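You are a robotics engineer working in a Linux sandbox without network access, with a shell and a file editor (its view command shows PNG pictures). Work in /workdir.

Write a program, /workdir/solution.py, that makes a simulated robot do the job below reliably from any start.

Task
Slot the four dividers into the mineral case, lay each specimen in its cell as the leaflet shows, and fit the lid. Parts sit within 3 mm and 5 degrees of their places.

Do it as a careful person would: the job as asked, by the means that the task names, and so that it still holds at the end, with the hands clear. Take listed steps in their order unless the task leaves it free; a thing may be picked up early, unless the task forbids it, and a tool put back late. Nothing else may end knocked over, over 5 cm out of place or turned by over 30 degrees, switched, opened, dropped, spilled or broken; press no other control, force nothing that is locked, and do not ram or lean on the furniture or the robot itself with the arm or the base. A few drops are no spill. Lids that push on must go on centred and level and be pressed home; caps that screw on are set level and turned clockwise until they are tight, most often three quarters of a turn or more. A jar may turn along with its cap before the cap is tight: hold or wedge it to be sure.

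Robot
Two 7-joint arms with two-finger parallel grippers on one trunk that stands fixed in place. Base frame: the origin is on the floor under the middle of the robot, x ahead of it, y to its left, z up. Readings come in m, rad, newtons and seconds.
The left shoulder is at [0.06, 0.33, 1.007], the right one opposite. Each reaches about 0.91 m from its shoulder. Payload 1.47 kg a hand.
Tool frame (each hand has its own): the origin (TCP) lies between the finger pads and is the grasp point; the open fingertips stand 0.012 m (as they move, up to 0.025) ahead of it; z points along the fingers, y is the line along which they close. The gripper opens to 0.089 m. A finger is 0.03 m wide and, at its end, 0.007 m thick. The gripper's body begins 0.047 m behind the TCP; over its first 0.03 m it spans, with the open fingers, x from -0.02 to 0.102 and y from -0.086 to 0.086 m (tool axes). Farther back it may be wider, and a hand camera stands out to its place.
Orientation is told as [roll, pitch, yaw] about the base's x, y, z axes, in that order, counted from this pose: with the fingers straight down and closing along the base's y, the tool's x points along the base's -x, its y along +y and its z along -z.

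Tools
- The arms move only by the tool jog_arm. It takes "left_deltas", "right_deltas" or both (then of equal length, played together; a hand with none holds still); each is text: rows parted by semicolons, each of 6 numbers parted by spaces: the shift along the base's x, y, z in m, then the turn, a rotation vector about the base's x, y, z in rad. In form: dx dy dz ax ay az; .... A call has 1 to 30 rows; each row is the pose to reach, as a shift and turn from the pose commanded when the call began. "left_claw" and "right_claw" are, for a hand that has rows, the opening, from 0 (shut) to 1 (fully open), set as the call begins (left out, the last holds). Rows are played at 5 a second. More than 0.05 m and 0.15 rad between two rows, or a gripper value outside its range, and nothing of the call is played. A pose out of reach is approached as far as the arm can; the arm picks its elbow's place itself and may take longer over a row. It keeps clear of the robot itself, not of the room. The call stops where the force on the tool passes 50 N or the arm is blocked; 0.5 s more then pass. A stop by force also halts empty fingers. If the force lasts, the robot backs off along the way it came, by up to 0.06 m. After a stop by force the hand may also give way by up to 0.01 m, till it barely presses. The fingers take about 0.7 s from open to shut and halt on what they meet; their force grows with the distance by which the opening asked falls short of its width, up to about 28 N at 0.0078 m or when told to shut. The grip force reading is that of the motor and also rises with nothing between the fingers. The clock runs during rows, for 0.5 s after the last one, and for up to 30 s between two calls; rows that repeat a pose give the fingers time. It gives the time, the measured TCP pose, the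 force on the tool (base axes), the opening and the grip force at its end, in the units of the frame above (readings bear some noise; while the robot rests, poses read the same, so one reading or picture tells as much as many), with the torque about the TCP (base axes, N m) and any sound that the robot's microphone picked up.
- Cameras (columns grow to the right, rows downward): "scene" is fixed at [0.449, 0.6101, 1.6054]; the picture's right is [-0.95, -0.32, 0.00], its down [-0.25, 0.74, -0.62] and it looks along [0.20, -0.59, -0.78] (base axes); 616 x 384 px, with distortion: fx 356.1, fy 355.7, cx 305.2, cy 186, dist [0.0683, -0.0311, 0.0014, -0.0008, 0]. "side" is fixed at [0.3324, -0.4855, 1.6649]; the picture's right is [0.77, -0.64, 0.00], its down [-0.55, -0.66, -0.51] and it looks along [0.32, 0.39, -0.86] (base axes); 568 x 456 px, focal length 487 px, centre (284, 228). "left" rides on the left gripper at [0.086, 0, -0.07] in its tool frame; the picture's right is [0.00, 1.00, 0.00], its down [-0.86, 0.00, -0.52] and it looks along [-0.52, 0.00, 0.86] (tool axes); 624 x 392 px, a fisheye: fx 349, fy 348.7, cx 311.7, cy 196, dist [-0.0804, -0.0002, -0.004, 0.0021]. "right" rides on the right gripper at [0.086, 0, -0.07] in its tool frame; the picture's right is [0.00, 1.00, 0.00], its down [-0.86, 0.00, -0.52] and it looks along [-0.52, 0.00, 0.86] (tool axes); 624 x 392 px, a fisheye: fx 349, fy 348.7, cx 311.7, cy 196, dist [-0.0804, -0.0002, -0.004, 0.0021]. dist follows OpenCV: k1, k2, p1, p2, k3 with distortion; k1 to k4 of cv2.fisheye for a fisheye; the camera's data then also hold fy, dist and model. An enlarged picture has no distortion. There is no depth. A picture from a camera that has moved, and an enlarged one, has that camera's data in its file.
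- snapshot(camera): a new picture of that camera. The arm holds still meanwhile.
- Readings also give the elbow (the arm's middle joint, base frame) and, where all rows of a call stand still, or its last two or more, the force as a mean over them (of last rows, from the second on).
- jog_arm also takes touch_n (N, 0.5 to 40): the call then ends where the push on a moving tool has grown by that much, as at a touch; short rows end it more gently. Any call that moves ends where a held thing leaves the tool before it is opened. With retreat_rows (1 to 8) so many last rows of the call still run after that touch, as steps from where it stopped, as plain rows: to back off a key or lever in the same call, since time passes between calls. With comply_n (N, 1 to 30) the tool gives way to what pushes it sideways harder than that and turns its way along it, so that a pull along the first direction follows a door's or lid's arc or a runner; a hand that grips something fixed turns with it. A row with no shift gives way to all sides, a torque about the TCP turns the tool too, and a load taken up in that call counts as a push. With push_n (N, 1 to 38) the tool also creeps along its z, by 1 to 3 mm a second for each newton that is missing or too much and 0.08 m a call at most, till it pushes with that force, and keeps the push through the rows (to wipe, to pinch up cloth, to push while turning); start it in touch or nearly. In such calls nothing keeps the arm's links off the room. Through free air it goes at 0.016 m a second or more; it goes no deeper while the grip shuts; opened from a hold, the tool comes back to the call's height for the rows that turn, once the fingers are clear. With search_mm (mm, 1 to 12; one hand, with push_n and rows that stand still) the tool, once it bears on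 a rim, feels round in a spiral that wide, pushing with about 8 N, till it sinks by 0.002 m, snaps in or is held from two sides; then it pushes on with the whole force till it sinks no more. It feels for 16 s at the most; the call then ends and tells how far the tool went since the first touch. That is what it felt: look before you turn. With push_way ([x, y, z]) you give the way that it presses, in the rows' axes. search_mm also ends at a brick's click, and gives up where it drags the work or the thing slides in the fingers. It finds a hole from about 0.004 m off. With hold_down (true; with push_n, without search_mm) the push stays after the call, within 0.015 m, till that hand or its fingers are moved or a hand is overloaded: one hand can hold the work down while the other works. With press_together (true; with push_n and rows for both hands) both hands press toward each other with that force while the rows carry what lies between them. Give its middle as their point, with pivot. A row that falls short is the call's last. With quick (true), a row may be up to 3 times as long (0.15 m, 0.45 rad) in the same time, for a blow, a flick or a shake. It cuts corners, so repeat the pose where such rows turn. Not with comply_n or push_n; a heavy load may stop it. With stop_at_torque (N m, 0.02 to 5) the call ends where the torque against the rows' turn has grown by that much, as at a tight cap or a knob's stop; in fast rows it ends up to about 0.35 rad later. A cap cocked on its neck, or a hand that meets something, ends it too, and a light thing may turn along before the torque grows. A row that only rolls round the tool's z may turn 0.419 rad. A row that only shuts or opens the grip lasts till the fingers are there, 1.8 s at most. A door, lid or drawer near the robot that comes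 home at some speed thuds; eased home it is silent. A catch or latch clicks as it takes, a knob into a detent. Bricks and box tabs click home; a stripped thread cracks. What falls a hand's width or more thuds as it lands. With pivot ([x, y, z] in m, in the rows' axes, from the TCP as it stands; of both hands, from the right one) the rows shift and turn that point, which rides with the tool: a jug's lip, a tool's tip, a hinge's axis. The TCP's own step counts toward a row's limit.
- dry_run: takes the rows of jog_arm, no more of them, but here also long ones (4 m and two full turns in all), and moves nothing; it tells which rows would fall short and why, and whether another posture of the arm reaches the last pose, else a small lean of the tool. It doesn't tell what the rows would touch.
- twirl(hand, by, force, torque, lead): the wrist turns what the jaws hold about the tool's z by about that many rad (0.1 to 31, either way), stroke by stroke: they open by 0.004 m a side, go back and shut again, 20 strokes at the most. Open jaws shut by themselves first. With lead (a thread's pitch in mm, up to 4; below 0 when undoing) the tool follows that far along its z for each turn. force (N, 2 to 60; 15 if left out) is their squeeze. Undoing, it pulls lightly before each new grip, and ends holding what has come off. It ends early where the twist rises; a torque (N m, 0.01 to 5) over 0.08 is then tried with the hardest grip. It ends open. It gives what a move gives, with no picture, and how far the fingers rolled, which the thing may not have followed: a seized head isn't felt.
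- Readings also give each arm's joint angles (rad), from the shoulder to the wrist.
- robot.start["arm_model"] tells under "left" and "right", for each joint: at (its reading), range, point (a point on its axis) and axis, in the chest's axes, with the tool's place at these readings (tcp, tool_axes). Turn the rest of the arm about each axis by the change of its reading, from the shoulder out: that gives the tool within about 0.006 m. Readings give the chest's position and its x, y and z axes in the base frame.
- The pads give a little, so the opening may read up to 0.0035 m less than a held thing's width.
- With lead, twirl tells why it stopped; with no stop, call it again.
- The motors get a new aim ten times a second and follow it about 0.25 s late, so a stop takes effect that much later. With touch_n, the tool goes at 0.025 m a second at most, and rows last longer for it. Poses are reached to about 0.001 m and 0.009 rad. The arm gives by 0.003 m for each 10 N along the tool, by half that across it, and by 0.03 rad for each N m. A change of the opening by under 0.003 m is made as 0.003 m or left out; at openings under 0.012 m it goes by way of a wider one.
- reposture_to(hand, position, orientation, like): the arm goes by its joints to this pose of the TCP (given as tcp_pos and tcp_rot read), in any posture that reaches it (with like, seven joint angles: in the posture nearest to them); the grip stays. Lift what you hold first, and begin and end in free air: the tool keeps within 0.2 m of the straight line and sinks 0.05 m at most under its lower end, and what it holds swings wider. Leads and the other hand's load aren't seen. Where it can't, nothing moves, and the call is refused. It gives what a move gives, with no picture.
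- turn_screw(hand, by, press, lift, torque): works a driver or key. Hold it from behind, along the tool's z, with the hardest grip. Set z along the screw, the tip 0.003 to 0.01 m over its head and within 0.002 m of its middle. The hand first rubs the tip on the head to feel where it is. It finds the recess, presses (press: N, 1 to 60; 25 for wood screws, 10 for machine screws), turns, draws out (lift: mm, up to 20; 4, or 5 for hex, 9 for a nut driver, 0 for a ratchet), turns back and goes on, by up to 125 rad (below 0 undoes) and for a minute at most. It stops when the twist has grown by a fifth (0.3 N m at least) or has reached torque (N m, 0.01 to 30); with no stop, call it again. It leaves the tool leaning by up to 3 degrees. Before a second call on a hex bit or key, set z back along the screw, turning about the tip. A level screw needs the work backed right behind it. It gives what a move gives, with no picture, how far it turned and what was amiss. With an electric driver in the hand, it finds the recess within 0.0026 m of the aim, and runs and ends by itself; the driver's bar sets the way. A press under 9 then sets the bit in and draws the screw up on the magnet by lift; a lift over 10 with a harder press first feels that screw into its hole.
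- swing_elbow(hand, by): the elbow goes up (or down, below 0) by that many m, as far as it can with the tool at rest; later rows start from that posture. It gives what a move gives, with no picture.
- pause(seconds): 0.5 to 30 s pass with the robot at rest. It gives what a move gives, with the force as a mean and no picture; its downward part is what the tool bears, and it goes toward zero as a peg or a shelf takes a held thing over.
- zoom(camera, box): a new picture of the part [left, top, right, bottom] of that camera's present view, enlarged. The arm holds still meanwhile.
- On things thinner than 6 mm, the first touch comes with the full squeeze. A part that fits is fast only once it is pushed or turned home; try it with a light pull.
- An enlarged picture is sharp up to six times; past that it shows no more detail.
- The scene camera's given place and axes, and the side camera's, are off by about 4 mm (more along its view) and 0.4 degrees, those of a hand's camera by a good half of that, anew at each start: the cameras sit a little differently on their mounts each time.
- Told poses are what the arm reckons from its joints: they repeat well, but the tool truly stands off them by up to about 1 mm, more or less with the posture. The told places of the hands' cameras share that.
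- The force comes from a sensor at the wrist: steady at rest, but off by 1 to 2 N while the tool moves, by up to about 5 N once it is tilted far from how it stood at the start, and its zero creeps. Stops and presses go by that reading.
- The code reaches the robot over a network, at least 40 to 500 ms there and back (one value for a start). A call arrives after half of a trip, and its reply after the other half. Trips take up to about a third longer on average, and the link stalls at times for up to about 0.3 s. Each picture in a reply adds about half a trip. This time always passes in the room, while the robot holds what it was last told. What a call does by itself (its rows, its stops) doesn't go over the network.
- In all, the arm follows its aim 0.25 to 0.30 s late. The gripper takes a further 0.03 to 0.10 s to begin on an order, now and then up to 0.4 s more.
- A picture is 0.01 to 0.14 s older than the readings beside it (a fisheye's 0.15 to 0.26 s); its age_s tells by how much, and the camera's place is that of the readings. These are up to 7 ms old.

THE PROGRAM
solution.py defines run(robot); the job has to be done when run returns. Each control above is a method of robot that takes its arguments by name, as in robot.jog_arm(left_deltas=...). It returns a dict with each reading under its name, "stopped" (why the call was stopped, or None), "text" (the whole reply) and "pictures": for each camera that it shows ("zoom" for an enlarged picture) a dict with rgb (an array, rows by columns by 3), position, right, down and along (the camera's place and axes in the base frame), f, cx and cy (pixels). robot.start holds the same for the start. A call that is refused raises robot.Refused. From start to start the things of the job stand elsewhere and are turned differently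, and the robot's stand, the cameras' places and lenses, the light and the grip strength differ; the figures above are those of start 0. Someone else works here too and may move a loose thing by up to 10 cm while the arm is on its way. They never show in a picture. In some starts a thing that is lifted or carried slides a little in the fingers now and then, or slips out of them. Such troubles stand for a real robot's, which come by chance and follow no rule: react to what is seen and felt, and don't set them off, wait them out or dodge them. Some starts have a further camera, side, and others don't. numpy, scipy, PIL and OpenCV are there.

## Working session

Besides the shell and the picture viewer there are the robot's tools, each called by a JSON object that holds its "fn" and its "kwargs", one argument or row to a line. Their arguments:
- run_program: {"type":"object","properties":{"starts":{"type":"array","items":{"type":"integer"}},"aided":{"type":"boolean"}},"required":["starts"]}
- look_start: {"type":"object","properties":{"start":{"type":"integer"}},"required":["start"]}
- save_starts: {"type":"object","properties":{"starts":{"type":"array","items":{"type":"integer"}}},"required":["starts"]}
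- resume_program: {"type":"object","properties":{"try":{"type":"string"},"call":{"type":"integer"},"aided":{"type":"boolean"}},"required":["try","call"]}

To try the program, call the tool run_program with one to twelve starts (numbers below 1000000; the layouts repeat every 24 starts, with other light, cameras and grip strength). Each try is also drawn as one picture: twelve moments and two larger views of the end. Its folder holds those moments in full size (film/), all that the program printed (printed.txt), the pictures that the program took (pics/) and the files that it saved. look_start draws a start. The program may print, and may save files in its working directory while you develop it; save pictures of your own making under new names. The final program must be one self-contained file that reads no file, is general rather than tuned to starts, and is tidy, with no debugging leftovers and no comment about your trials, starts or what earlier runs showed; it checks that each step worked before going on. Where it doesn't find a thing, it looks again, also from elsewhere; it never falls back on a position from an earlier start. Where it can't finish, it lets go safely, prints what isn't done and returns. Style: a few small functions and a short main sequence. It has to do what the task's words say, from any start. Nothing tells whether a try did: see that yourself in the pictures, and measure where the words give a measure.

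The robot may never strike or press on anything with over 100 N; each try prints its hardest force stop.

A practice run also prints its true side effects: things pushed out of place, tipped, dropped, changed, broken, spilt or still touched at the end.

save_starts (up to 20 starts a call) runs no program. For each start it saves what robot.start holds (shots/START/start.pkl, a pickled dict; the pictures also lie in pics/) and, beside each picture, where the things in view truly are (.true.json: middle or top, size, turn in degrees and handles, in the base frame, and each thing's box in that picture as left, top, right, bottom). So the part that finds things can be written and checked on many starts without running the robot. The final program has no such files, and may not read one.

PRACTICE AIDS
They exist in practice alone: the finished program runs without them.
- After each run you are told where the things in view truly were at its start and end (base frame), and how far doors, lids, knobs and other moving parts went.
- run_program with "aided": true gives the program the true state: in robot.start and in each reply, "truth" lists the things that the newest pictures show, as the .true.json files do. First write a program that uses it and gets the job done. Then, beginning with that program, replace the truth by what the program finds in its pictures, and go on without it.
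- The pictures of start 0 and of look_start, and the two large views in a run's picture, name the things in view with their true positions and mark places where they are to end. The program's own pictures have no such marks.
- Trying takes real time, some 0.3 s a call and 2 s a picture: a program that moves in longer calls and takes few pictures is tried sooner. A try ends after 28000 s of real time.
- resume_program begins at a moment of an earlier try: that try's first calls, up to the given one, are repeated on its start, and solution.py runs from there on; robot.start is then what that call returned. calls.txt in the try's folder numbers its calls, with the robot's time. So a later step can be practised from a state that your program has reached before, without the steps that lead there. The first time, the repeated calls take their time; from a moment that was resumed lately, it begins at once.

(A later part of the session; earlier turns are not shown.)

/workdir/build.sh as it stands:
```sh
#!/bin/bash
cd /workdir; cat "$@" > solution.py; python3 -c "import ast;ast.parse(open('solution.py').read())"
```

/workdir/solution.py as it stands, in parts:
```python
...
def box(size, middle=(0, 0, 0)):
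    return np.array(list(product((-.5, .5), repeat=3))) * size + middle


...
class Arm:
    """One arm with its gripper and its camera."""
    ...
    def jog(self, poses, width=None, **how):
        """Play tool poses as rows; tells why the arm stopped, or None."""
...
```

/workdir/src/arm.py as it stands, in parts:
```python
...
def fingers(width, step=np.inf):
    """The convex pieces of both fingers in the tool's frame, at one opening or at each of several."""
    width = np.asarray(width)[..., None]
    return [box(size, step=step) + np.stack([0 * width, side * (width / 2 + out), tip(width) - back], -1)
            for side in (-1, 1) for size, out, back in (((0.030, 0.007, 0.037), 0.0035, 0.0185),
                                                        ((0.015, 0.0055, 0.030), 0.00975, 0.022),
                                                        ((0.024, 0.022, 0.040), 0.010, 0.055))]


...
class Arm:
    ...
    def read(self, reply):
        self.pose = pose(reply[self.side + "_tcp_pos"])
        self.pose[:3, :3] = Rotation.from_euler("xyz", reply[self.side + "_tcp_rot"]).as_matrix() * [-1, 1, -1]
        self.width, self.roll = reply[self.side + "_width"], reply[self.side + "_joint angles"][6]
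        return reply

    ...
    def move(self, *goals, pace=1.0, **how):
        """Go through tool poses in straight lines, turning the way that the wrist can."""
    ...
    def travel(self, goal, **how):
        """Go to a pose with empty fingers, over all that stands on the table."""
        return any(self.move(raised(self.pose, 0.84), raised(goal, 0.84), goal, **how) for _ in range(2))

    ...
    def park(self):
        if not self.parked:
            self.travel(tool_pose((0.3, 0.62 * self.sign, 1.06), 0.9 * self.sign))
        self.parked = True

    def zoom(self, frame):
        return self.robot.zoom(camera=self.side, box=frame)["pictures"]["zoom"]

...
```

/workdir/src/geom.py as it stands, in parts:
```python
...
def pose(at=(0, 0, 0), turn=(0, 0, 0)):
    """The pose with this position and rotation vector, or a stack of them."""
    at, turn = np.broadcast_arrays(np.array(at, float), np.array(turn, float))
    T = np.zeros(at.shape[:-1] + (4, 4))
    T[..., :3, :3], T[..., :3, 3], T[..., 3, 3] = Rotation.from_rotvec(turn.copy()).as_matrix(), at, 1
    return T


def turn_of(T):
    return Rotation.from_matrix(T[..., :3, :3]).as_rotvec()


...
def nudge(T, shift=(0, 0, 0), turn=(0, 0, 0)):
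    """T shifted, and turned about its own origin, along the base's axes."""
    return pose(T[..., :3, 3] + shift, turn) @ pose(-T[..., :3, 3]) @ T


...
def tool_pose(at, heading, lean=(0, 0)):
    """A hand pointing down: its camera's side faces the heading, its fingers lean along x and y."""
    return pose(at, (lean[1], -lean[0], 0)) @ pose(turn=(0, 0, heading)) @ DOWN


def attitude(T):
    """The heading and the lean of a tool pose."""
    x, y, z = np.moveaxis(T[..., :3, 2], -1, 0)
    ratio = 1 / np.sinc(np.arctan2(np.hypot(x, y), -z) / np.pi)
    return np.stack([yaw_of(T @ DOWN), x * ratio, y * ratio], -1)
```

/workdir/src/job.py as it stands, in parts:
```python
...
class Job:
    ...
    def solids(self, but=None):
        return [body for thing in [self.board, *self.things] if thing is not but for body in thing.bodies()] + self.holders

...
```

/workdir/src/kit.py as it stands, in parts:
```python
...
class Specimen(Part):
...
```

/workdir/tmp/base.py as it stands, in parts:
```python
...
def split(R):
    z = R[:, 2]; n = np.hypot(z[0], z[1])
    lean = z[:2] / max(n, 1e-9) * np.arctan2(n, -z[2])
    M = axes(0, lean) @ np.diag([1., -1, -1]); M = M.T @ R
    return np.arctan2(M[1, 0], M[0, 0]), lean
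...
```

```bash
cd /workdir; cat tmp/dev.py tmp/lib.py tmp/t_plan.py tmp/show.py; head -40 tmp/summ.txt
```

```text
# ---- development scaffolding
import pickle, time as _time
np.set_printoptions(suppress=True, linewidth=200)
_logf = open('log.txt', 'w'); _print = print
def log(*a): _print(*a, file=_logf, flush=True)
def print(*a): _print(*a); log('>>', *a)
TAG = ['v']; _count = [0]; LAST = {}
_read = Arm.read
def _r(self, reply):
    LAST['reply'] = reply; self.reply = reply
    if 'truth' in reply:
        t = reply['truth']
        LAST['truth'] = t
    return _read(self, reply)
Arm.read = _r
def _z(self, frame):
    self.zreply = self.robot.zoom(camera=self.side, box=frame)
    if 'truth' in self.zreply: LAST['truth'] = self.zreply['truth']
    return self.zreply['pictures']['zoom']
Arm.zoom = _z
_look = Arm.look
def _l(self, point, span):
    before = self.pose; v = _look(self, point, span); log('   look', _count[0] + 1, TAG[0])
    p = dict(self.zreply['pictures']['zoom']); rgb = p.pop('rgb')
    p.update(png=cv2.imencode('.png', rgb[:, :, ::-1])[1], tool=self.pose, width=self.width, mount=self.mount, side=self.side, tag=TAG[0], point=np.array(point), truth=self.zreply.get('truth'))
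    _count[0] += 1; v.name = '%03d_%s' % (_count[0], TAG[0])
    pickle.dump(p, open(v.name + '.pkl', 'wb'))
    return v
Arm.look = _l
_jog = Arm.jog
def _j(self, poses, width=None, **how):
    out = _jog(self, poses, width, **how); r = self.reply; T = poses[-1]
    extra = [l[:160] for l in r["text"].split("\n") if not l.startswith(("left_", "right_", "chest", "time_s", "truth")) and "allow a turn" not in l]
    log('   t%.0f' % r['time_s'], self.side[0], len(poses), T[:3, 3].round(4), attitude(T).round(2), 'err', ((self.pose - T)[:3, 3] * 1e3).round(1), (turn_of(self.pose @ inv(T)) * 1e3).round(0), 'F', r[self.side + '_ft_force'], 'w', self.width, r[self.side + '_grasp_force'], 'q567', r[self.side + '_joint angles'][4:], {k: v for k, v in how.items()} or '', out or '', extra or '')
    return out
Arm.jog = _j
import pickle,os,time,glob,sys
for f in ('head','consts','stones','geom','view','kit','arm'): exec(open(f'/workdir/src/{f}.py').read())
np.set_printoptions(suppress=True, linewidth=200, legacy='1.25')
def load(f,mount=None):
    p=pickle.load(open(f,'rb')); p['rgb']=cv2.imdecode(p['png'],1)[:,:,::-1]
    v=View(p,p['mount'] if mount is None else mount,[put(p['tool'],piece) for piece in fingers(p['width'])]); v.raw=p; v.name=f
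    return v
def bgr(v): return np.ascontiguousarray(v.raw['rgb'][:,:,::-1])
def grid(ims,cols,out,scale=1):
    h=max(i.shape[0] for i in ims); w=max(i.shape[1] for i in ims); o=[]
    for i in ims:
        c=np.zeros((h,w,3),np.uint8); c[:i.shape[0],:i.shape[1]]=i; o.append(c)
    while len(o)%cols: o.append(np.zeros_like(o[0]))
    g=np.vstack([np.hstack(o[i:i+cols]) for i in range(0,len(o),cols)])
    cv2.imwrite(out,cv2.resize(g,None,fx=scale,fy=scale,interpolation=cv2.INTER_AREA if scale<=1 else cv2.INTER_CUBIC))
def label(im,t,s=0.8): cv2.putText(im,t,(4,int(28*s)),0,s,(0,255,255),2 if s>.7 else 1,cv2.LINE_AA); return im
def draw(v,T,bodies,reach=0.001,im=None,pts=True):
    if im is None:
        im=bgr(v); im[v.free==0]//=2
    for c,t in bodies:
        h=cv2.convexHull((v.pixels(put(T,c))*16).clip(-1e6,1e6).astype(np.int32))
        cv2.polylines(im,[h],True,(0,255,0),1,cv2.LINE_AA,4)
        if pts:
            _,f,n,cl=edges(v,T,c,t,reach)
            for q,k in zip(f,cl): cv2.circle(im,tuple((q*16).astype(int)),24,(0,0,255) if k>.3 else (255,0,255),-1,cv2.LINE_AA,4)
    return im
def kit():
    return [Board(),Case(),Lid(),Divider('long divider 1',.207,(.03,0),np.pi/2),Divider('long divider 2',.207,(-.03,0),np.pi/2),Divider('short divider 1',.183,(0,.034),0),Divider('short divider 2',.183,(0,-.034),0)]+[Specimen(n,c) for n,c in zip(SPECIMENS,Case.cells)]
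exec(open('/workdir/tmp/lib.py').read()); exec(open('/workdir/src/job.py').read())
import json
class R: pass
for s in map(int,sys.argv[1:]):
    r=R(); r.start=pickle.load(open(f'shots/{s}/start.pkl','rb')); job=Job(r); tr={}
    for f in glob.glob(f'shots/{s}/pics/*true.json'):
        for t in json.load(open(f))['things']: tr[t['name'],tuple(t['centre'])]=t
    tr=list(tr.values()); P=lambda t,y=90,z=None: pose([*t['centre'][:2],t['centre'][2] if z is None else z],np.radians(t['yaw']+y)*UP)
    get=lambda k:[t for t in tr if k in t['name']]
    job.case.pose=P(get('mineral')[0],z=.748); job.board.pose=nudge(job.case.pose,(.01,0,0)); job.lid.pose=P(get('lid')[0],z=.761)
    for d,t in zip(job.dividers,get('long')+get('short')): d.pose=P(t,0)
    job.holders=[b for d in job.dividers for b in d.holders()]
    for p in job.specimens:
        t=get(p.name)[0]; p.pose=P(t)@pose(turn=(np.radians(t['tilt']),0,0)); p.pose[2,3]+=t['foot_top_z'][0]-p.bodies()[0][:,2].min()
    for p in job.dividers+job.specimens+[job.lid]:
        t0=time.time()
        for k in range(4):
            m,seating=job.route(p)
            if m is None: print(s,p.name,'NONE'); break
            a,b=p.pose@m.take,m.goal@m.hold; sol=job.solids(p)
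            print(s,'%-9s'%p.name[:9],m.arm.side[0],'seat' if seating else 'REST %s'%m.goal[:2,3].round(2),'c%.1f'%m.cost,attitude(a).round(2),attitude(b).round(2),'w%.0f+%.0f'%(m.width*1e3,(m.opening-m.width)*1e3),'gap %.1f %.1f'%(clearance(hand(a[None],m.opening),sol)[0]*1e3,clearance(hand(b[None],m.width+p.release),sol)[0]*1e3),'room %.0f %.0f'%(m.arm.room(a)*1e3,m.arm.room(b)*1e3),'tipz %.0f'%((put(b,tip(m.width)*UP)[2]-.7565)*1e3),'%.0fs'%(time.time()-t0))
            p.pose=m.goal
            if seating: break
        p.pose=job.case.pose@p.places[0]
import sys
exec(open('/workdir/tmp/lib.py').read())
run=sys.argv[1]; cols=int(sys.argv[2]); sc=float(sys.argv[3]); ims=[]
for a in sys.argv[4:]:
    r=run
    if ':' in a: r,a=a.split(':')
    lo,hi=(a.split('-')*2)[:2]
    for k in range(int(lo),int(hi)+1):
        for f in glob.glob(f'/workdir/runs/{r}/{k:03d}_*.pkl'): ims.append(label(bgr(load(f)),os.path.basename(f)[:-4]))
grid(ims,cols,'/workdir/tmp/v1.png',sc)
===== 0 ['scene', 'right', 'left', 'side'] [0.437, 0.1551, 1.013] [0.3869, -0.2538, 1.0809] [0.002, 0.0, 0.002] [0.002, 0.0, 0.0] [-0.0001, 0.0001, 1.007] [1.0, 0.0004, 0.0]
   amethyst specimen [0.712, -0.344, 0.759] [0.036, 0.028, 0.022] 40.0 0 [0.748, 0.77]
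   blue craft board [0.685, 0.005, 0.748] [0.78, 0.32, 0.016] -90.0 0 [0.74, 0.756]
   calcite specimen [0.632, -0.26, 0.759] [0.036, 0.032, 0.022] -107.0 0 [0.748, 0.77]
   glazed case lid [0.748, 0.315, 0.764] [0.222, 0.198, 0.033] 174.0 0 [0.748, 0.781]
   jasper specimen [0.562, -0.232, 0.759] [0.035, 0.029, 0.022] 66.0 0 [0.748, 0.77]
   long divider [0.55, 0.27, 0.76] [0.207, 0.004, 0.024] -90.0 0 [0.748, 0.772]
   long divider [0.59, 0.27, 0.76] [0.207, 0.004, 0.024] -90.0 0 [0.748, 0.772]
   malachite specimen [0.667, -0.403, 0.751] [0.038, 0.029, 0.022] -151.0 0 [0.74, 0.762]
   mineral case [0.674, 0.005, 0.767] [0.222, 0.199, 0.039] -90.0 0 [0.748, 0.787]
   obsidian specimen [0.699, -0.211, 0.759] [0.037, 0.029, 0.022] -88.0 0 [0.748, 0.77]
   quartz specimen [0.708, -0.272, 0.759] [0.035, 0.031, 0.022] 8.0 0 [0.748, 0.77]
   rhodonite specimen [0.593, -0.393, 0.756] [0.036, 0.032, 0.021] 76.0 24 [0.738, 0.775]
   short divider [0.77, -0.26, 0.76] [0.183, 0.004, 0.024] -90.0 0 [0.748, 0.772]
   short divider [0.81, -0.26, 0.76] [0.183, 0.004, 0.024] -90.0 0 [0.748, 0.772]
   sodalite specimen [0.785, -0.384, 0.759] [0.038, 0.03, 0.022] -11.0 0 [0.748, 0.77]
   sulphur specimen [0.632, -0.185, 0.759] [0.034, 0.03, 0.021] -113.0 0 [0.748, 0.769]
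===== 1 ['scene', 'right', 'left', 'side'] [0.4434, 0.1319, 1.0612] [0.2931, -0.6558, 1.0404] [0.0, 0.0, 0.0] [0.0, 0.0, 0.0] [0.0002, -0.0, 1.0072] [1.0, 0.0004, 0.0]
   amethyst specimen [0.595, -0.366, 0.759] [0.036, 0.028, 0.022] 63.0 0 [0.748, 0.77]
   blue craft board [0.685, -0.045, 0.748] [0.78, 0.32, 0.016] -90.0 0 [0.74, 0.756]
   calcite specimen [0.721, -0.293, 0.759] [0.036, 0.032, 0.022] 6.0 0 [0.748, 0.77]
   glazed case lid [0.73, 0.225, 0.764] [0.222, 0.198, 0.033] -90.0 0 [0.748, 0.781]
   jasper specimen [0.657, -0.43, 0.759] [0.035, 0.029, 0.022] -156.0 0 [0.748, 0.77]
   long divider [0.55, 0.22, 0.76] [0.207, 0.004, 0.024] -90.0 0 [0.748, 0.772]
   long divider [0.59, 0.22, 0.76] [0.207, 0.004, 0.024] -90.0 0 [0.748, 0.772]
   malachite specimen [0.589, -0.245, 0.759] [0.038, 0.029, 0.022] 164.0 0 [0.748, 0.77]
   mineral case [0.675, -0.045, 0.767] [0.222, 0.199, 0.039] -90.0 0 [0.748, 0.787]
   obsidian specimen [0.75, -0.448, 0.755] [0.037, 0.029, 0.022] -38.0 26 [0.735, 0.775]
   quartz specimen [0.73, -0.241, 0.759] [0.035, 0.031, 0.022] 160.0 0 [0.748, 0.77]
   rhodonite specimen [0.563, -0.31, 0.759] [0.036, 0.032, 0.021] -104.0 0 [0.748, 0.769]
   short divider [0.77, -0.31, 0.76] [0.183, 0.004, 0.024] -90.0 0 [0.748, 0.772]
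   short divider [0.81, -0.31, 0.76] [0.183, 0.004, 0.024] -90.0 0 [0.748, 0.772]
   sodalite specimen [0.713, -0.371, 0.759] [0.038, 0.03, 0.022] -49.0 0 [0.748, 0.77]
   sulphur specimen [0.651, -0.237, 0.759] [0.034, 0.03, 0.021] -19.0 0 [0.748, 0.769]
===== 2 ['scene', 'right', 'left', 'side'] [0.3774, 0.1038, 1.0873] [0.4498, -0.2281, 1.0069] [-0.004, 0.004, 0.0] [-0.002, 0.0, 0.002] [-0.0001, -0.0001, 1.007] [1.0, 0.0004, 0.0]
   amethyst specimen [0.619, -0.205, 0.759] [0.036, 0.028, 0.022] -77.0 0 [0.748, 0.77]
   calcite specimen [0.622, -0.351, 0.751] [0.036, 0.032, 0.022] 119.0 0 [0.74, 0.762]
   glazed case lid [0.769, 0.395, 0.763] [0.222, 0.198, 0.033] 96.0 3 [0.739, 0.788]
   jasper specimen [0.685, -0.347, 0.754] [0.035, 0.029, 0.022] -176.0 27 [0.737, 0.772]
   long divider [0.55, 0.32, 0.76] [0.207, 0.004, 0.024] -90.0 0 [0.748, 0.772]
```

```bash
cd /workdir; sed -i 's/\bdraw(/sample(/g' src/kit.py; sed -i 's/\bdraw(/overlay(/g' tmp/lib.py tmp/t_*.py; grep -n "sample" src/kit.py | head -3; time python3 tmp/t_plan.py 0 16
```

```text
8:def sample(low, high):
104:        pitch, lean, along = sample(-0.25, 0.6), sample(-0.4, 0.4) * (sample(0, 1) > 0.5), sample(-0.012, 0.012)
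105:        height = sample(-0.009, 0.004) + 0.015 * abs(np.sin(pitch))
0 far long  l seat c0.2 [ 1.57 -0.    0.19] [-1.57 -0.   -0.19] w4+24 gap 3.1 2.8 room 48 20 tipz 6 3s
0 near long l seat c0.2 [ 1.57 -0.    0.15] [-1.57 -0.   -0.15] w4+24 gap 3.7 3.4 room 54 68 tipz 6 3s
0 left shor r seat c0.8 [1.57 0.04 0.07] [-0.    0.07 -0.  ] w4+24 gap 4.4 5.0 room 19 21 tipz 7 2s
0 right sho r seat c2.6 [1.59 0.17 0.18] [-0.    0.18 -0.  ] w4+24 gap 2.7 6.1 room 16 57 tipz 9 1s
0 quartz    r seat c2.3 [ 1.71 -0.02  0.17] [-0.    0.17 -0.01] w35+24 gap 5.6 -0.1 room 68 26 tipz 5 1s
0 malachite NONE
0 jasper    r REST [ 0.55 -0.16] c0.3 [-1.22 -0.06  0.16] [ 2.34  0.12 -0.12] w34+24 gap 5.2 2.3 room 51 38 tipz -4 3s
0 jasper    l seat c2.7 [-2.57  0.09  0.05] [-2.57  0.09  0.05] w33+24 gap 4.2 0.2 room 27 13 tipz 3 4s
0 amethyst  r REST [ 0.55 -0.16] c0.1 [ 2.09 -0.04  0.06] [-0.18  0.07 -0.01] w36+24 gap 7.7 7.0 room 56 39 tipz -1 4s
0 amethyst  l seat c4.7 [-2.58  0.11 -0.09] [-2.58  0.11 -0.09] w35+24 gap 1.5 -0.5 room 58 26 tipz 3 5s
0 sulphur   r seat c2.4 [-0.4   0.05 -0.03] [ 0.    0.06 -0.01] w34+24 gap 5.8 -0.0 room 56 24 tipz 3 2s
0 sodalite  r REST [ 0.55 -0.16] c0.4 [-2.71  0.24  0.07] [ 2.2   0.11 -0.22] w32+24 gap 5.0 2.6 room 16 45 tipz -2 3s
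0 sodalite  r seat c3.8 [2.59 0.06 0.11] [2.59 0.06 0.11] w34+24 gap 5.1 -0.4 room 34 13 tipz 6 5s
0 calcite   r seat c2.2 [1.28 0.03 0.15] [ 1.58 -0.02  0.15] w32+24 gap 4.6 -0.1 room 52 61 tipz 4 1s
0 obsidian  r seat c2.5 [-1.57 -0.01 -0.06] [-1.61 -0.01 -0.06] w29+24 gap 3.9 -0.3 room 63 53 tipz 2 1s
0 rhodonite r seat c5.1 [-1.82 -0.11 -0.41] [1.57 0.01 0.  ] w32+24 gap 1.1 -0.0 room 65 28 tipz 4 1s
0 lid       l seat c0.0 [0.86 0.   0.01] [-0.6   0.01 -0.  ] w20+24 gap 16.7 17.0 room 32 24 tipz 41 2s
16 far long  r seat c0.5 [ 1.57 -0.    0.3 ] [1.57 0.   0.3 ] w4+24 gap 3.0 2.7 room 56 17 tipz 8 1s
16 near long r seat c0.3 [ 1.57 -0.    0.22] [-1.57 -0.   -0.22] w4+24 gap 4.0 3.7 room 20 39 tipz 8 2s
16 left shor r seat c3.2 [-1.59  0.19 -0.16] [0.   0.16 0.  ] w4+24 gap 4.1 8.0 room 10 57 tipz 11 1s
16 right sho r seat c5.2 [-1.59  0.36 -0.12] [0.   0.12 0.  ] w4+24 gap 3.2 8.3 room 8 63 tipz 13 0s
16 quartz    r REST [ 0.74 -0.4 ] c4.7 [-0.2  -0.04  0.05] [-0.85  0.58 -0.65] w31+24 gap 2.6 0.2 room 75 3 tipz 3 5s
16 quartz    r seat c2.9 [0.67 0.1  0.09] [-0.    0.13  0.01] w35+24 gap 6.1 -0.4 room 59 25 tipz 5 6s
16 malachite r REST [ 0.74 -0.36] c0.1 [-2.24 -0.04 -0.03] [-2.24 -0.04 -0.03] w35+24 gap 5.0 2.1 room 51 25 tipz -6 17s
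16 malachite NONE
16 jasper    r seat c4.7 [-0.57  0.21  0.01] [-0.48  0.21  0.03] w34+24 gap 2.4 0.2 room 51 4 tipz 6 1s
16 amethyst  r seat c2.6 [ 0.82 -0.06 -0.05] [ 0.56 -0.07 -0.03] w35+24 gap 5.4 -0.1 room 67 23 tipz 3 1s
16 sulphur   r seat c2.4 [ 2.25  0.02 -0.01] [-1.56 -0.01  0.02] w31+24 gap 3.8 0.5 room 46 25 tipz 2 1s
16 sodalite  r REST [0.6 0.1] c2.6 [1.95 0.24 0.08] [ 2.16  0.23 -0.29] w32+24 gap 2.7 4.3 room 9 17 tipz 2 3s
16 sodalite  r seat c3.1 [-0.47  0.19  0.  ] [-0.47  0.19  0.  ] w34+24 gap 2.6 0.1 room 59 53 tipz 5 4s
16 calcite   r seat c2.1 [-2.5   0.09  0.07] [ 1.57  0.   -0.11] w32+24 gap 3.7 0.1 room 36 72 tipz 4 1s
16 obsidian  r seat c2.6 [0.13 0.04 0.01] [1.54 0.   0.04] w29+24 gap 5.6 -0.5 room 67 70 tipz 3 1s
16 rhodonite r seat c3.4 [-1.77 -0.04 -0.04] [-1.53 -0.03 -0.04] w31+24 gap 3.0 -0.2 room 60 47 tipz 2 1s
16 lid       l seat c1.0 [-0.35  0.46 -0.17] [-0.61  0.4  -0.28] w20+24 gap 16.5 16.9 room 23 18 tipz 48 0s
real	1m42.804s
user	2m25.593s
sys	0m0.695s
```

```bash
cd /workdir; cat > tmp/dev.py <<'EOF'
# ---- development scaffolding
import pickle, time as _time
np.set_printoptions(suppress=True, linewidth=200)
_logf = open('log.txt', 'w'); _print = print
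def log(*a): _print(*a, file=_logf, flush=True)
def print(*a): _print(*a); log('>>', *a)
TAG = ['v']; _count = [0]; LAST = {'calls': 0, 'truth': {}}
def _truth(reply):
    LAST['calls'] += 1
    if 'truth' in reply: LAST['truth'] = reply['truth']
_read = Arm.read
def _r(self, reply):
    LAST['reply'] = reply; self.reply = reply
    if reply is not self.robot.start: _truth(reply)
    return _read(self, reply)
Arm.read = _r
def _z(self, frame):
    self.zreply = self.robot.zoom(camera=self.side, box=frame)
    _truth(self.zreply)
    return self.zreply['pictures']['zoom']
Arm.zoom = _z
_look = Arm.look
def _l(self, point=None, span=None):
    v = _look(self, point, span); log('   c%d look' % LAST['calls'], _count[0] + 1, TAG[0])
    p = dict(self.zreply['pictures']['zoom']); rgb = p.pop('rgb')
    p.update(png=cv2.imencode('.png', rgb[:, :, ::-1])[1], tool=self.pose, width=self.width, mount=self.mount, side=self.side, tag=TAG[0], point=np.array(point), truth=self.zreply.get('truth'))
    _count[0] += 1; v.name = '%03d_%s' % (_count[0], TAG[0])
    pickle.dump(p, open(v.name + '.pkl', 'wb'))
    return v
Arm.look = _l
_jog = Arm.jog
def _j(self, poses, width=None, **how):
    out = _jog(self, poses, width, **how); r = self.reply; T = poses[-1]
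    extra = [l[:160] for l in r["text"].split("\n") if not l.startswith(("left_", "right_", "chest", "time_s", "truth")) and "allow a turn" not in l]
    log('   c%d t%.0f' % (LAST['calls'], r['time_s']), self.side[0], len(poses), T[:3, 3].round(4), attitude(T).round(2), 'err', ((self.pose - T)[:3, 3] * 1e3).round(1), (turn_of(self.pose @ inv(T)) * 1e3).round(0), 'F', r[self.side + '_ft_force'], 'w', self.width, r[self.side + '_grasp_force'], 'q567', r[self.side + '_joint angles'][4:], {k: v for k, v in how.items()} or '', '' if out else 'SHORT', extra or '')
    return out
Arm.jog = _j
EOF
cat > tmp/exp2.py <<'EOF'

def run(robot):
    left, arm = Arm(robot, 'left'), Arm(robot, 'right')
    left.park()
    for heading, width in (np.pi/2, 0.035), (np.pi/4, 0.035), (0, 0.035), (np.pi/2, 0.008):
        arm.travel(tool_pose((0.40, -0.3, 0.80), heading), width=width)
        for depth in 2, 5, 8, 11, 14, 18, 22, 26, 30, 35, 42:
            z = 0.74 - depth / 1e3 + tip(width)
            a = tool_pose((0.405, -0.3, z), heading)
            arm.move(a)
            arm.jog([nudge(a, (0.002 * i, 0, 0)) for i in range(1, 30)], touch_n=2)
            x1 = arm.pose[0, 3]
            a = tool_pose((x1 - 0.005, -0.3, z), heading)
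            arm.move(a)
            arm.jog([nudge(a, (0.0004 * i, 0, 0)) for i in range(1, 30)], touch_n=1.5)
            log('PROFILE %.2f w%.1f depth %.1f x %.1f %.1f' % (heading, arm.width * 1e3, (0.74 - arm.pose[2, 3] + tip(arm.width)) * 1e3, x1 * 1e3, arm.pose[0, 3] * 1e3))
            arm.move(nudge(arm.pose, (-0.01, 0, 0)))
        arm.move(tool_pose((0.40, -0.3, 0.80), heading))
EOF
./build.sh src/{head,consts,stones,geom,view,kit,arm}.py tmp/dev.py tmp/exp2.py
```

```text
(no output)
```

{"fn": "run_program", "kwargs": {
  "starts": [0]
}}

```text
start 0: the program ran to its end; ended at 671 s after 230 calls; force stops 0; side effects: none; picture: runs/013_start0/film.png
truly, at the start (base frame, m): mineral case middle [0.674, 0.005, 0.767], turned -90.0 degrees; long divider middle [0.55, 0.27, 0.76], turned -90.0 degrees; short divider middle [0.77, -0.26, 0.76], turned -90.0 degrees; long divider middle [0.59, 0.27, 0.76], turned -90.0 degrees; short divider middle [0.81, -0.26, 0.76], turned -90.0 degrees; jasper specimen middle [0.562, -0.232, 0.759], turned 66.0 degrees; malachite specimen middle [0.667, -0.403, 0.751], turned -151.0 degrees; quartz specimen middle [0.708, -0.272, 0.759], turned 8.0 degrees; sodalite specimen middle [0.785, -0.384, 0.759], turned -11.0 degrees; sulphur specimen middle [0.632, -0.185, 0.759], turned -113.0 degrees; amethyst specimen middle [0.712, -0.344, 0.759], turned 40.0 degrees; rhodonite specimen middle [0.593, -0.393, 0.756], turned 76.0 degrees; obsidian specimen middle [0.699, -0.211, 0.759], turned -88.0 degrees; calcite specimen middle [0.632, -0.26, 0.759], turned -107.0 degrees; glazed case lid middle [0.748, 0.315, 0.764], turned 174.0 degrees; blue craft board middle [0.685, 0.005, 0.748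], turned -90.0 degrees
truly, at the end (base frame, m): mineral case middle [0.674, 0.005, 0.767], turned -90.0 degrees; long divider middle [0.55, 0.27, 0.76], turned -90.0 degrees; short divider middle [0.77, -0.26, 0.76], turned -90.0 degrees; long divider middle [0.59, 0.27, 0.76], turned -90.0 degrees; short divider middle [0.81, -0.26, 0.76], turned -90.0 degrees; jasper specimen middle [0.562, -0.232, 0.759], turned 66.0 degrees; malachite specimen middle [0.667, -0.403, 0.751], turned -151.0 degrees; quartz specimen middle [0.708, -0.272, 0.759], turned 8.0 degrees; sodalite specimen middle [0.785, -0.384, 0.759], turned -11.0 degrees; sulphur specimen middle [0.632, -0.185, 0.759], turned -113.0 degrees; amethyst specimen middle [0.712, -0.344, 0.759], turned 40.0 degrees; rhodonite specimen middle [0.593, -0.393, 0.756], turned 76.0 degrees; obsidian specimen middle [0.699, -0.211, 0.759], turned -88.0 degrees; calcite specimen middle [0.632, -0.26, 0.759], turned -107.0 degrees; glazed case lid middle [0.748, 0.315, 0.764], turned 174.0 degrees; blue craft board middle [0.685, 0.005, 0.748], turned -90.0 degrees
```

```bash
cd /workdir; grep PROFILE runs/013_start0/log.txt; sed -n 1,12p runs/013_start0/log.txt | cut -c1-330
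```

```text
PROFILE 1.57 w35.1 depth 1.8 x 460.2 460.2
PROFILE 1.57 w35.1 depth 5.0 x 460.6 460.3
PROFILE 1.57 w35.1 depth 7.8 x 453.8 453.8
PROFILE 1.57 w35.1 depth 10.9 x 453.6 453.7
PROFILE 1.57 w35.1 depth 13.8 x 453.6 453.5
PROFILE 1.57 w35.1 depth 17.8 x 453.7 453.6
PROFILE 1.57 w35.1 depth 22.5 x 453.6 453.5
PROFILE 1.57 w35.1 depth 26.3 x 453.5 453.5
PROFILE 1.57 w35.1 depth 30.5 x 453.5 453.6
PROFILE 1.57 w35.1 depth 34.4 x 453.5 453.4
PROFILE 1.57 w35.1 depth 42.2 x 451.1 450.7
PROFILE 0.79 w35.1 depth 1.9 x 457.0 457.1
PROFILE 0.79 w35.1 depth 4.8 x 457.0 457.0
PROFILE 0.79 w35.1 depth 8.5 x 457.1 457.0
PROFILE 0.79 w35.1 depth 11.5 x 457.1 456.9
PROFILE 0.79 w35.1 depth 14.1 x 457.0 457.2
PROFILE 0.79 w35.1 depth 17.9 x 457.0 457.2
PROFILE 0.79 w35.1 depth 21.7 x 457.2 456.9
PROFILE 0.79 w35.1 depth 25.8 x 457.2 456.8
PROFILE 0.79 w35.1 depth 30.3 x 457.3 457.1
PROFILE 0.79 w35.1 depth 34.5 x 457.3 457.2
PROFILE 0.79 w35.1 depth 42.7 x 453.2 452.0
PROFILE 0.00 w35.1 depth 2.0 x 463.3 469.2
PROFILE 0.00 w35.1 depth 5.5 x 462.6 468.8
PROFILE 0.00 w35.1 depth 8.6 x 463.0 469.6
PROFILE 0.00 w35.1 depth 11.1 x 462.8 470.1
PROFILE 0.00 w35.1 depth 14.1 x 462.8 470.0
PROFILE 0.00 w35.1 depth 18.3 x 463.5 469.7
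PROFILE 0.00 w35.1 depth 22.0 x 463.5 469.9
PROFILE 0.00 w35.1 depth 25.9 x 462.8 469.3
PROFILE 0.00 w35.1 depth 29.4 x 463.3 469.7
PROFILE 0.00 w35.1 depth 34.6 x 462.7 469.0
PROFILE 0.00 w35.1 depth 42.0 x 464.3 470.2
PROFILE 1.57 w8.8 depth 2.1 x 463.1 470.0
PROFILE 1.57 w8.8 depth 4.4 x 463.7 470.3
PROFILE 1.57 w8.8 depth 8.2 x 463.0 467.2
PROFILE 1.57 w8.8 depth 11.0 x 462.7 467.0
PROFILE 1.57 w8.8 depth 13.9 x 462.9 467.1
PROFILE 1.57 w8.8 depth 18.0 x 462.9 467.0
PROFILE 1.57 w8.8 depth 22.6 x 462.8 466.9
PROFILE 1.57 w8.8 depth 26.2 x 463.0 466.9
PROFILE 1.57 w8.8 depth 30.2 x 463.1 466.9
PROFILE 1.57 w8.8 depth 35.4 x 463.1 467.0
PROFILE 1.57 w8.8 depth 41.9 x 463.1 464.7
   c2 t12 l 54 [0.3  0.62 1.06] [0.9 0.  0. ] err [0.3 0.2 0.3] [-2.  1. -8.] F [0.1, -0.1, -0.2] w 0.0889 0.0 q567 [-0.119, 1.377, 0.124]   
   c3 t18 r 24 [ 0.4 -0.3  0.8] [1.57 0.   0.  ] err [-0.6 -0.5  0. ] [-0.  5.  4.] F [-0.3, 0.2, 0.4] w 0.0351 0.1 q567 [-0.248, 0.55, -1.307]   
   c4 t19 r 3 [ 0.405  -0.3     0.7623] [1.57 0.   0.  ] err [-0.1  0.1  0.3] [-0. -5. -4.] F [0.1, 0.4, 0.2] w 0.0351 0.0 q567 [0.253, 0.393, -1.662]   
   c5 t26 r 29 [ 0.463  -0.3     0.7623] [1.57 0.   0.  ] err [-2.8 -0.1 -0.9] [-2.  1. -3.] F [-0.9, 0.0, 0.2] w 0.0351 0.0 q567 [0.48, 0.504, -1.843] {'touch_n': 2} SHORT ["stopped in row 29 (right hand): the force on the tool changed by as much as was asked; the commanded pose now lies on the row's line, as far along as the t
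   c6 t27 r 2 [ 0.4552 -0.3     0.7623] [1.57 0.   0.  ] err [0.6 0.8 0.3] [-2.  2.  5.] F [0.3, 0.2, 0.3] w 0.0351 0.1 q567 [0.463, 0.497, -1.836]   
   c7 t30 r 29 [ 0.4668 -0.3     0.7623] [1.57 0.   0.  ] err [-6.6 -0.4  0.2] [ 2. -5. -3.] F [-0.3, 0.7, 0.4] w 0.0351 0.1 q567 [0.476, 0.492, -1.843] {'touch_n': 1.5} SHORT ["stopped in row 15 (right hand): the force on the tool changed by as much as was asked; the commanded pose now lies on the row's line, as far along as th
PROFILE 1.57 w35.1 depth 1.8 x 460.2 460.2
   c8 t31 r 2 [ 0.4502 -0.3004  0.7625] [1.57 0.01 0.  ] err [-0.3  0.5  0.1] [-0. -2. -0.] F [0.0, 0.6, 0.3] w 0.0351 0.0 q567 [0.45, 0.473, -1.82]   
   c9 t32 r 3 [ 0.405  -0.3     0.7593] [1.57 0.   0.  ] err [-0.1 -0.8  0.1] [-2.  2. -3.] F [0.3, 0.4, 0.1] w 0.0351 0.0 q567 [0.271, 0.394, -1.677]   
   c10 t39 r 29 [ 0.463  -0.3     0.7593] [1.57 0.   0.  ] err [-2.4  0.2 -0.3] [7. 5. 5.] F [-1.2, 0.4, 0.6] w 0.0351 0.0 q567 [0.48, 0.497, -1.855] {'touch_n': 2} SHORT ["stopped in row 29 (right hand): the force on the tool changed by as much as was asked; the commanded pose now lies on the row's line, as far along as the too
   c11 t40 r 2 [ 0.4556 -0.3     0.7593] [1.57 0.   0.  ] err [0.  0.1 0.2] [-2.  2.  5.] F [0.2, 0.6, 0.2] w 0.0351 0.1 q567 [0.454, 0.485, -1.831]   
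   c12 t44 r 29 [ 0.4672 -0.3     0.7593] [1.57 0.   0.  ] err [-6.9  0.   0. ] [ 2. -5. -3.] F [-0.8, 0.6, 0.0] w 0.0351 0.0 q567 [0.473, 0.48, -1.838] {'touch_n': 1.5} SHORT ["stopped in row 15 (right hand): the force on the tool changed by as much as was asked; the commanded pose now lies on the row's line, as far along as th
```

```bash
cd /workdir; python3 - <<'EOF'
import re
s=open('src/arm.py').read()
s=s.replace("((0.015, 0.0055, 0.030), 0.00975, 0.022)","((0.015, 0.007, 0.031), 0.0102, 0.0215)").replace("((0.024, 0.022, 0.040), 0.010, 0.055)","((0.024, 0.02, 0.040), 0.008, 0.057)")
open('src/arm.py','w').write(s)
EOF
cat > tmp/t_cell.py <<'EOF'
exec(open('/workdir/tmp/lib.py').read())
walls=[box((0.004,0.2,0.024),(s*0.03,0,0.012)) for s in (-1,1)]+[box((0.2,0.004,0.024),(0,s*0.034,0.012)) for s in (-1,1)]
for name in SPECIMENS:
    p=Specimen(name,(0,0)); V=p.solids[0]; out=[]
    for h in np.radians(np.arange(-90,90,10)):
        y=np.array([-np.sin(h),np.cos(h),0]); x=np.array([np.cos(h),np.sin(h),0]); a=V@y; w=np.ptp(a); i,j=a.argmax(),a.argmin()
        best=-9
        for aside in np.arange(-0.008,0.0081,0.0005):
            c=np.array([0.003,0,0])+y*(a.max()+a.min())/2+x*aside
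            pts=np.array([c+y*s*(w/2+0.0015+t)+x*k*b for s in(-1,1) for k in(-1,1) for t,b in((0.007,0.015),(0.0137,0.0075))])
            best=max(best,min(0.028-abs(pts[:,0]).max(),0.032-abs(pts[:,1]).max()))
        out.append('%4.1f/%2.0f'%(best*1e3,norm((V[i]-V[j])-y*w)*1e3))
    print('%-9s'%name,' '.join(out))
print('         ',' '.join('%7d'%h for h in range(-90,90,10)))
EOF
python3 tmp/t_cell.py
```

```text
quartz    -5.8/ 9 -4.9/10 -3.5/12 -2.7/10 -1.1/ 6  0.0/11  0.1/ 9 -1.0/ 1 -1.4/ 8 -0.8/ 2 -1.2/ 5 -0.4/16  0.6/ 8  0.6/ 9 -0.6/ 5 -2.7/ 8 -3.8/ 8 -5.1/ 0
malachite -5.0/ 9 -4.0/11 -2.1/21 -2.6/16 -1.3/10 -0.5/12 -1.1/ 6 -2.8/10 -3.4/ 8 -2.3/11 -2.1/16 -1.4/ 6 -0.9/ 3 -0.3/ 5 -1.3/11 -2.5/16 -3.1/ 4 -4.4/ 7
jasper    -4.8/ 3 -4.5/ 9 -3.6/13 -3.2/ 9 -1.5/ 3  0.1/ 3  0.0/10 -1.2/ 6 -1.6/ 0 -0.7/ 6 -0.8/11 -0.6/ 9  0.6/11  0.2/ 9 -1.1/11 -2.6/15 -2.9/ 9 -3.6/ 2
amethyst  -3.9/10 -3.1/11 -2.4/21 -2.7/17 -1.5/13 -0.5/ 7 -0.8/ 2 -1.7/11 -1.8/ 3 -1.7/ 3 -2.1/ 4 -1.4/10 -0.2/ 2 -0.2/ 9 -0.9/14 -2.7/ 6 -3.2/11 -3.5/10
sulphur   -5.4/10 -4.7/ 2 -3.9/11 -2.3/ 9 -0.8/ 4  0.2/10 -0.4/10 -1.3/ 9 -1.6/ 3 -0.7/ 6 -1.4/11 -1.7/ 7 -1.1/ 8 -0.5/ 6 -1.3/10 -3.1/ 1 -4.7/12 -5.6/14
sodalite  -5.6/12 -5.7/10 -4.3/ 9 -2.9/ 3 -1.0/ 2  0.3/ 7  0.3/13 -1.3/11 -2.6/11 -2.4/ 4 -3.2/ 4 -2.4/10 -1.0/12 -0.2/ 8 -1.3/ 4 -3.0/ 9 -4.3/ 9 -4.5/ 7
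calcite   -6.0/ 4 -5.7/ 7 -4.2/ 4 -3.5/10 -1.5/ 9  0.0/ 8 -0.1/ 5 -1.4/11 -2.0/ 8 -1.4/ 3 -2.0/ 4 -1.6/ 9 -0.2/13  0.6/ 8 -0.7/ 6 -2.6/10 -3.8/10 -4.8/ 3
obsidian  -4.3/ 4 -3.8/ 8 -3.6/20 -3.0/15 -1.7/10 -1.5/11 -1.8/ 6 -2.4/ 8 -2.6/ 7 -1.7/ 4 -2.6/ 3 -1.9/ 9  0.0/ 7 -0.1/ 9 -1.1/14 -2.4/ 8 -3.2/10 -3.3/ 2
rhodonite -6.1/11 -5.0/10 -3.5/16 -3.2/12 -1.6/ 7 -0.9/ 2 -1.2/13 -1.9/11 -1.9/13 -1.7/10 -2.8/ 4 -2.5/ 5 -0.6/11  0.1/17 -0.5/ 7 -2.4/13 -4.0/ 9 -5.6/ 9
              -90     -80     -70     -60     -50     -40     -30     -20     -10       0      10      20      30      40      50      60      70      80
```

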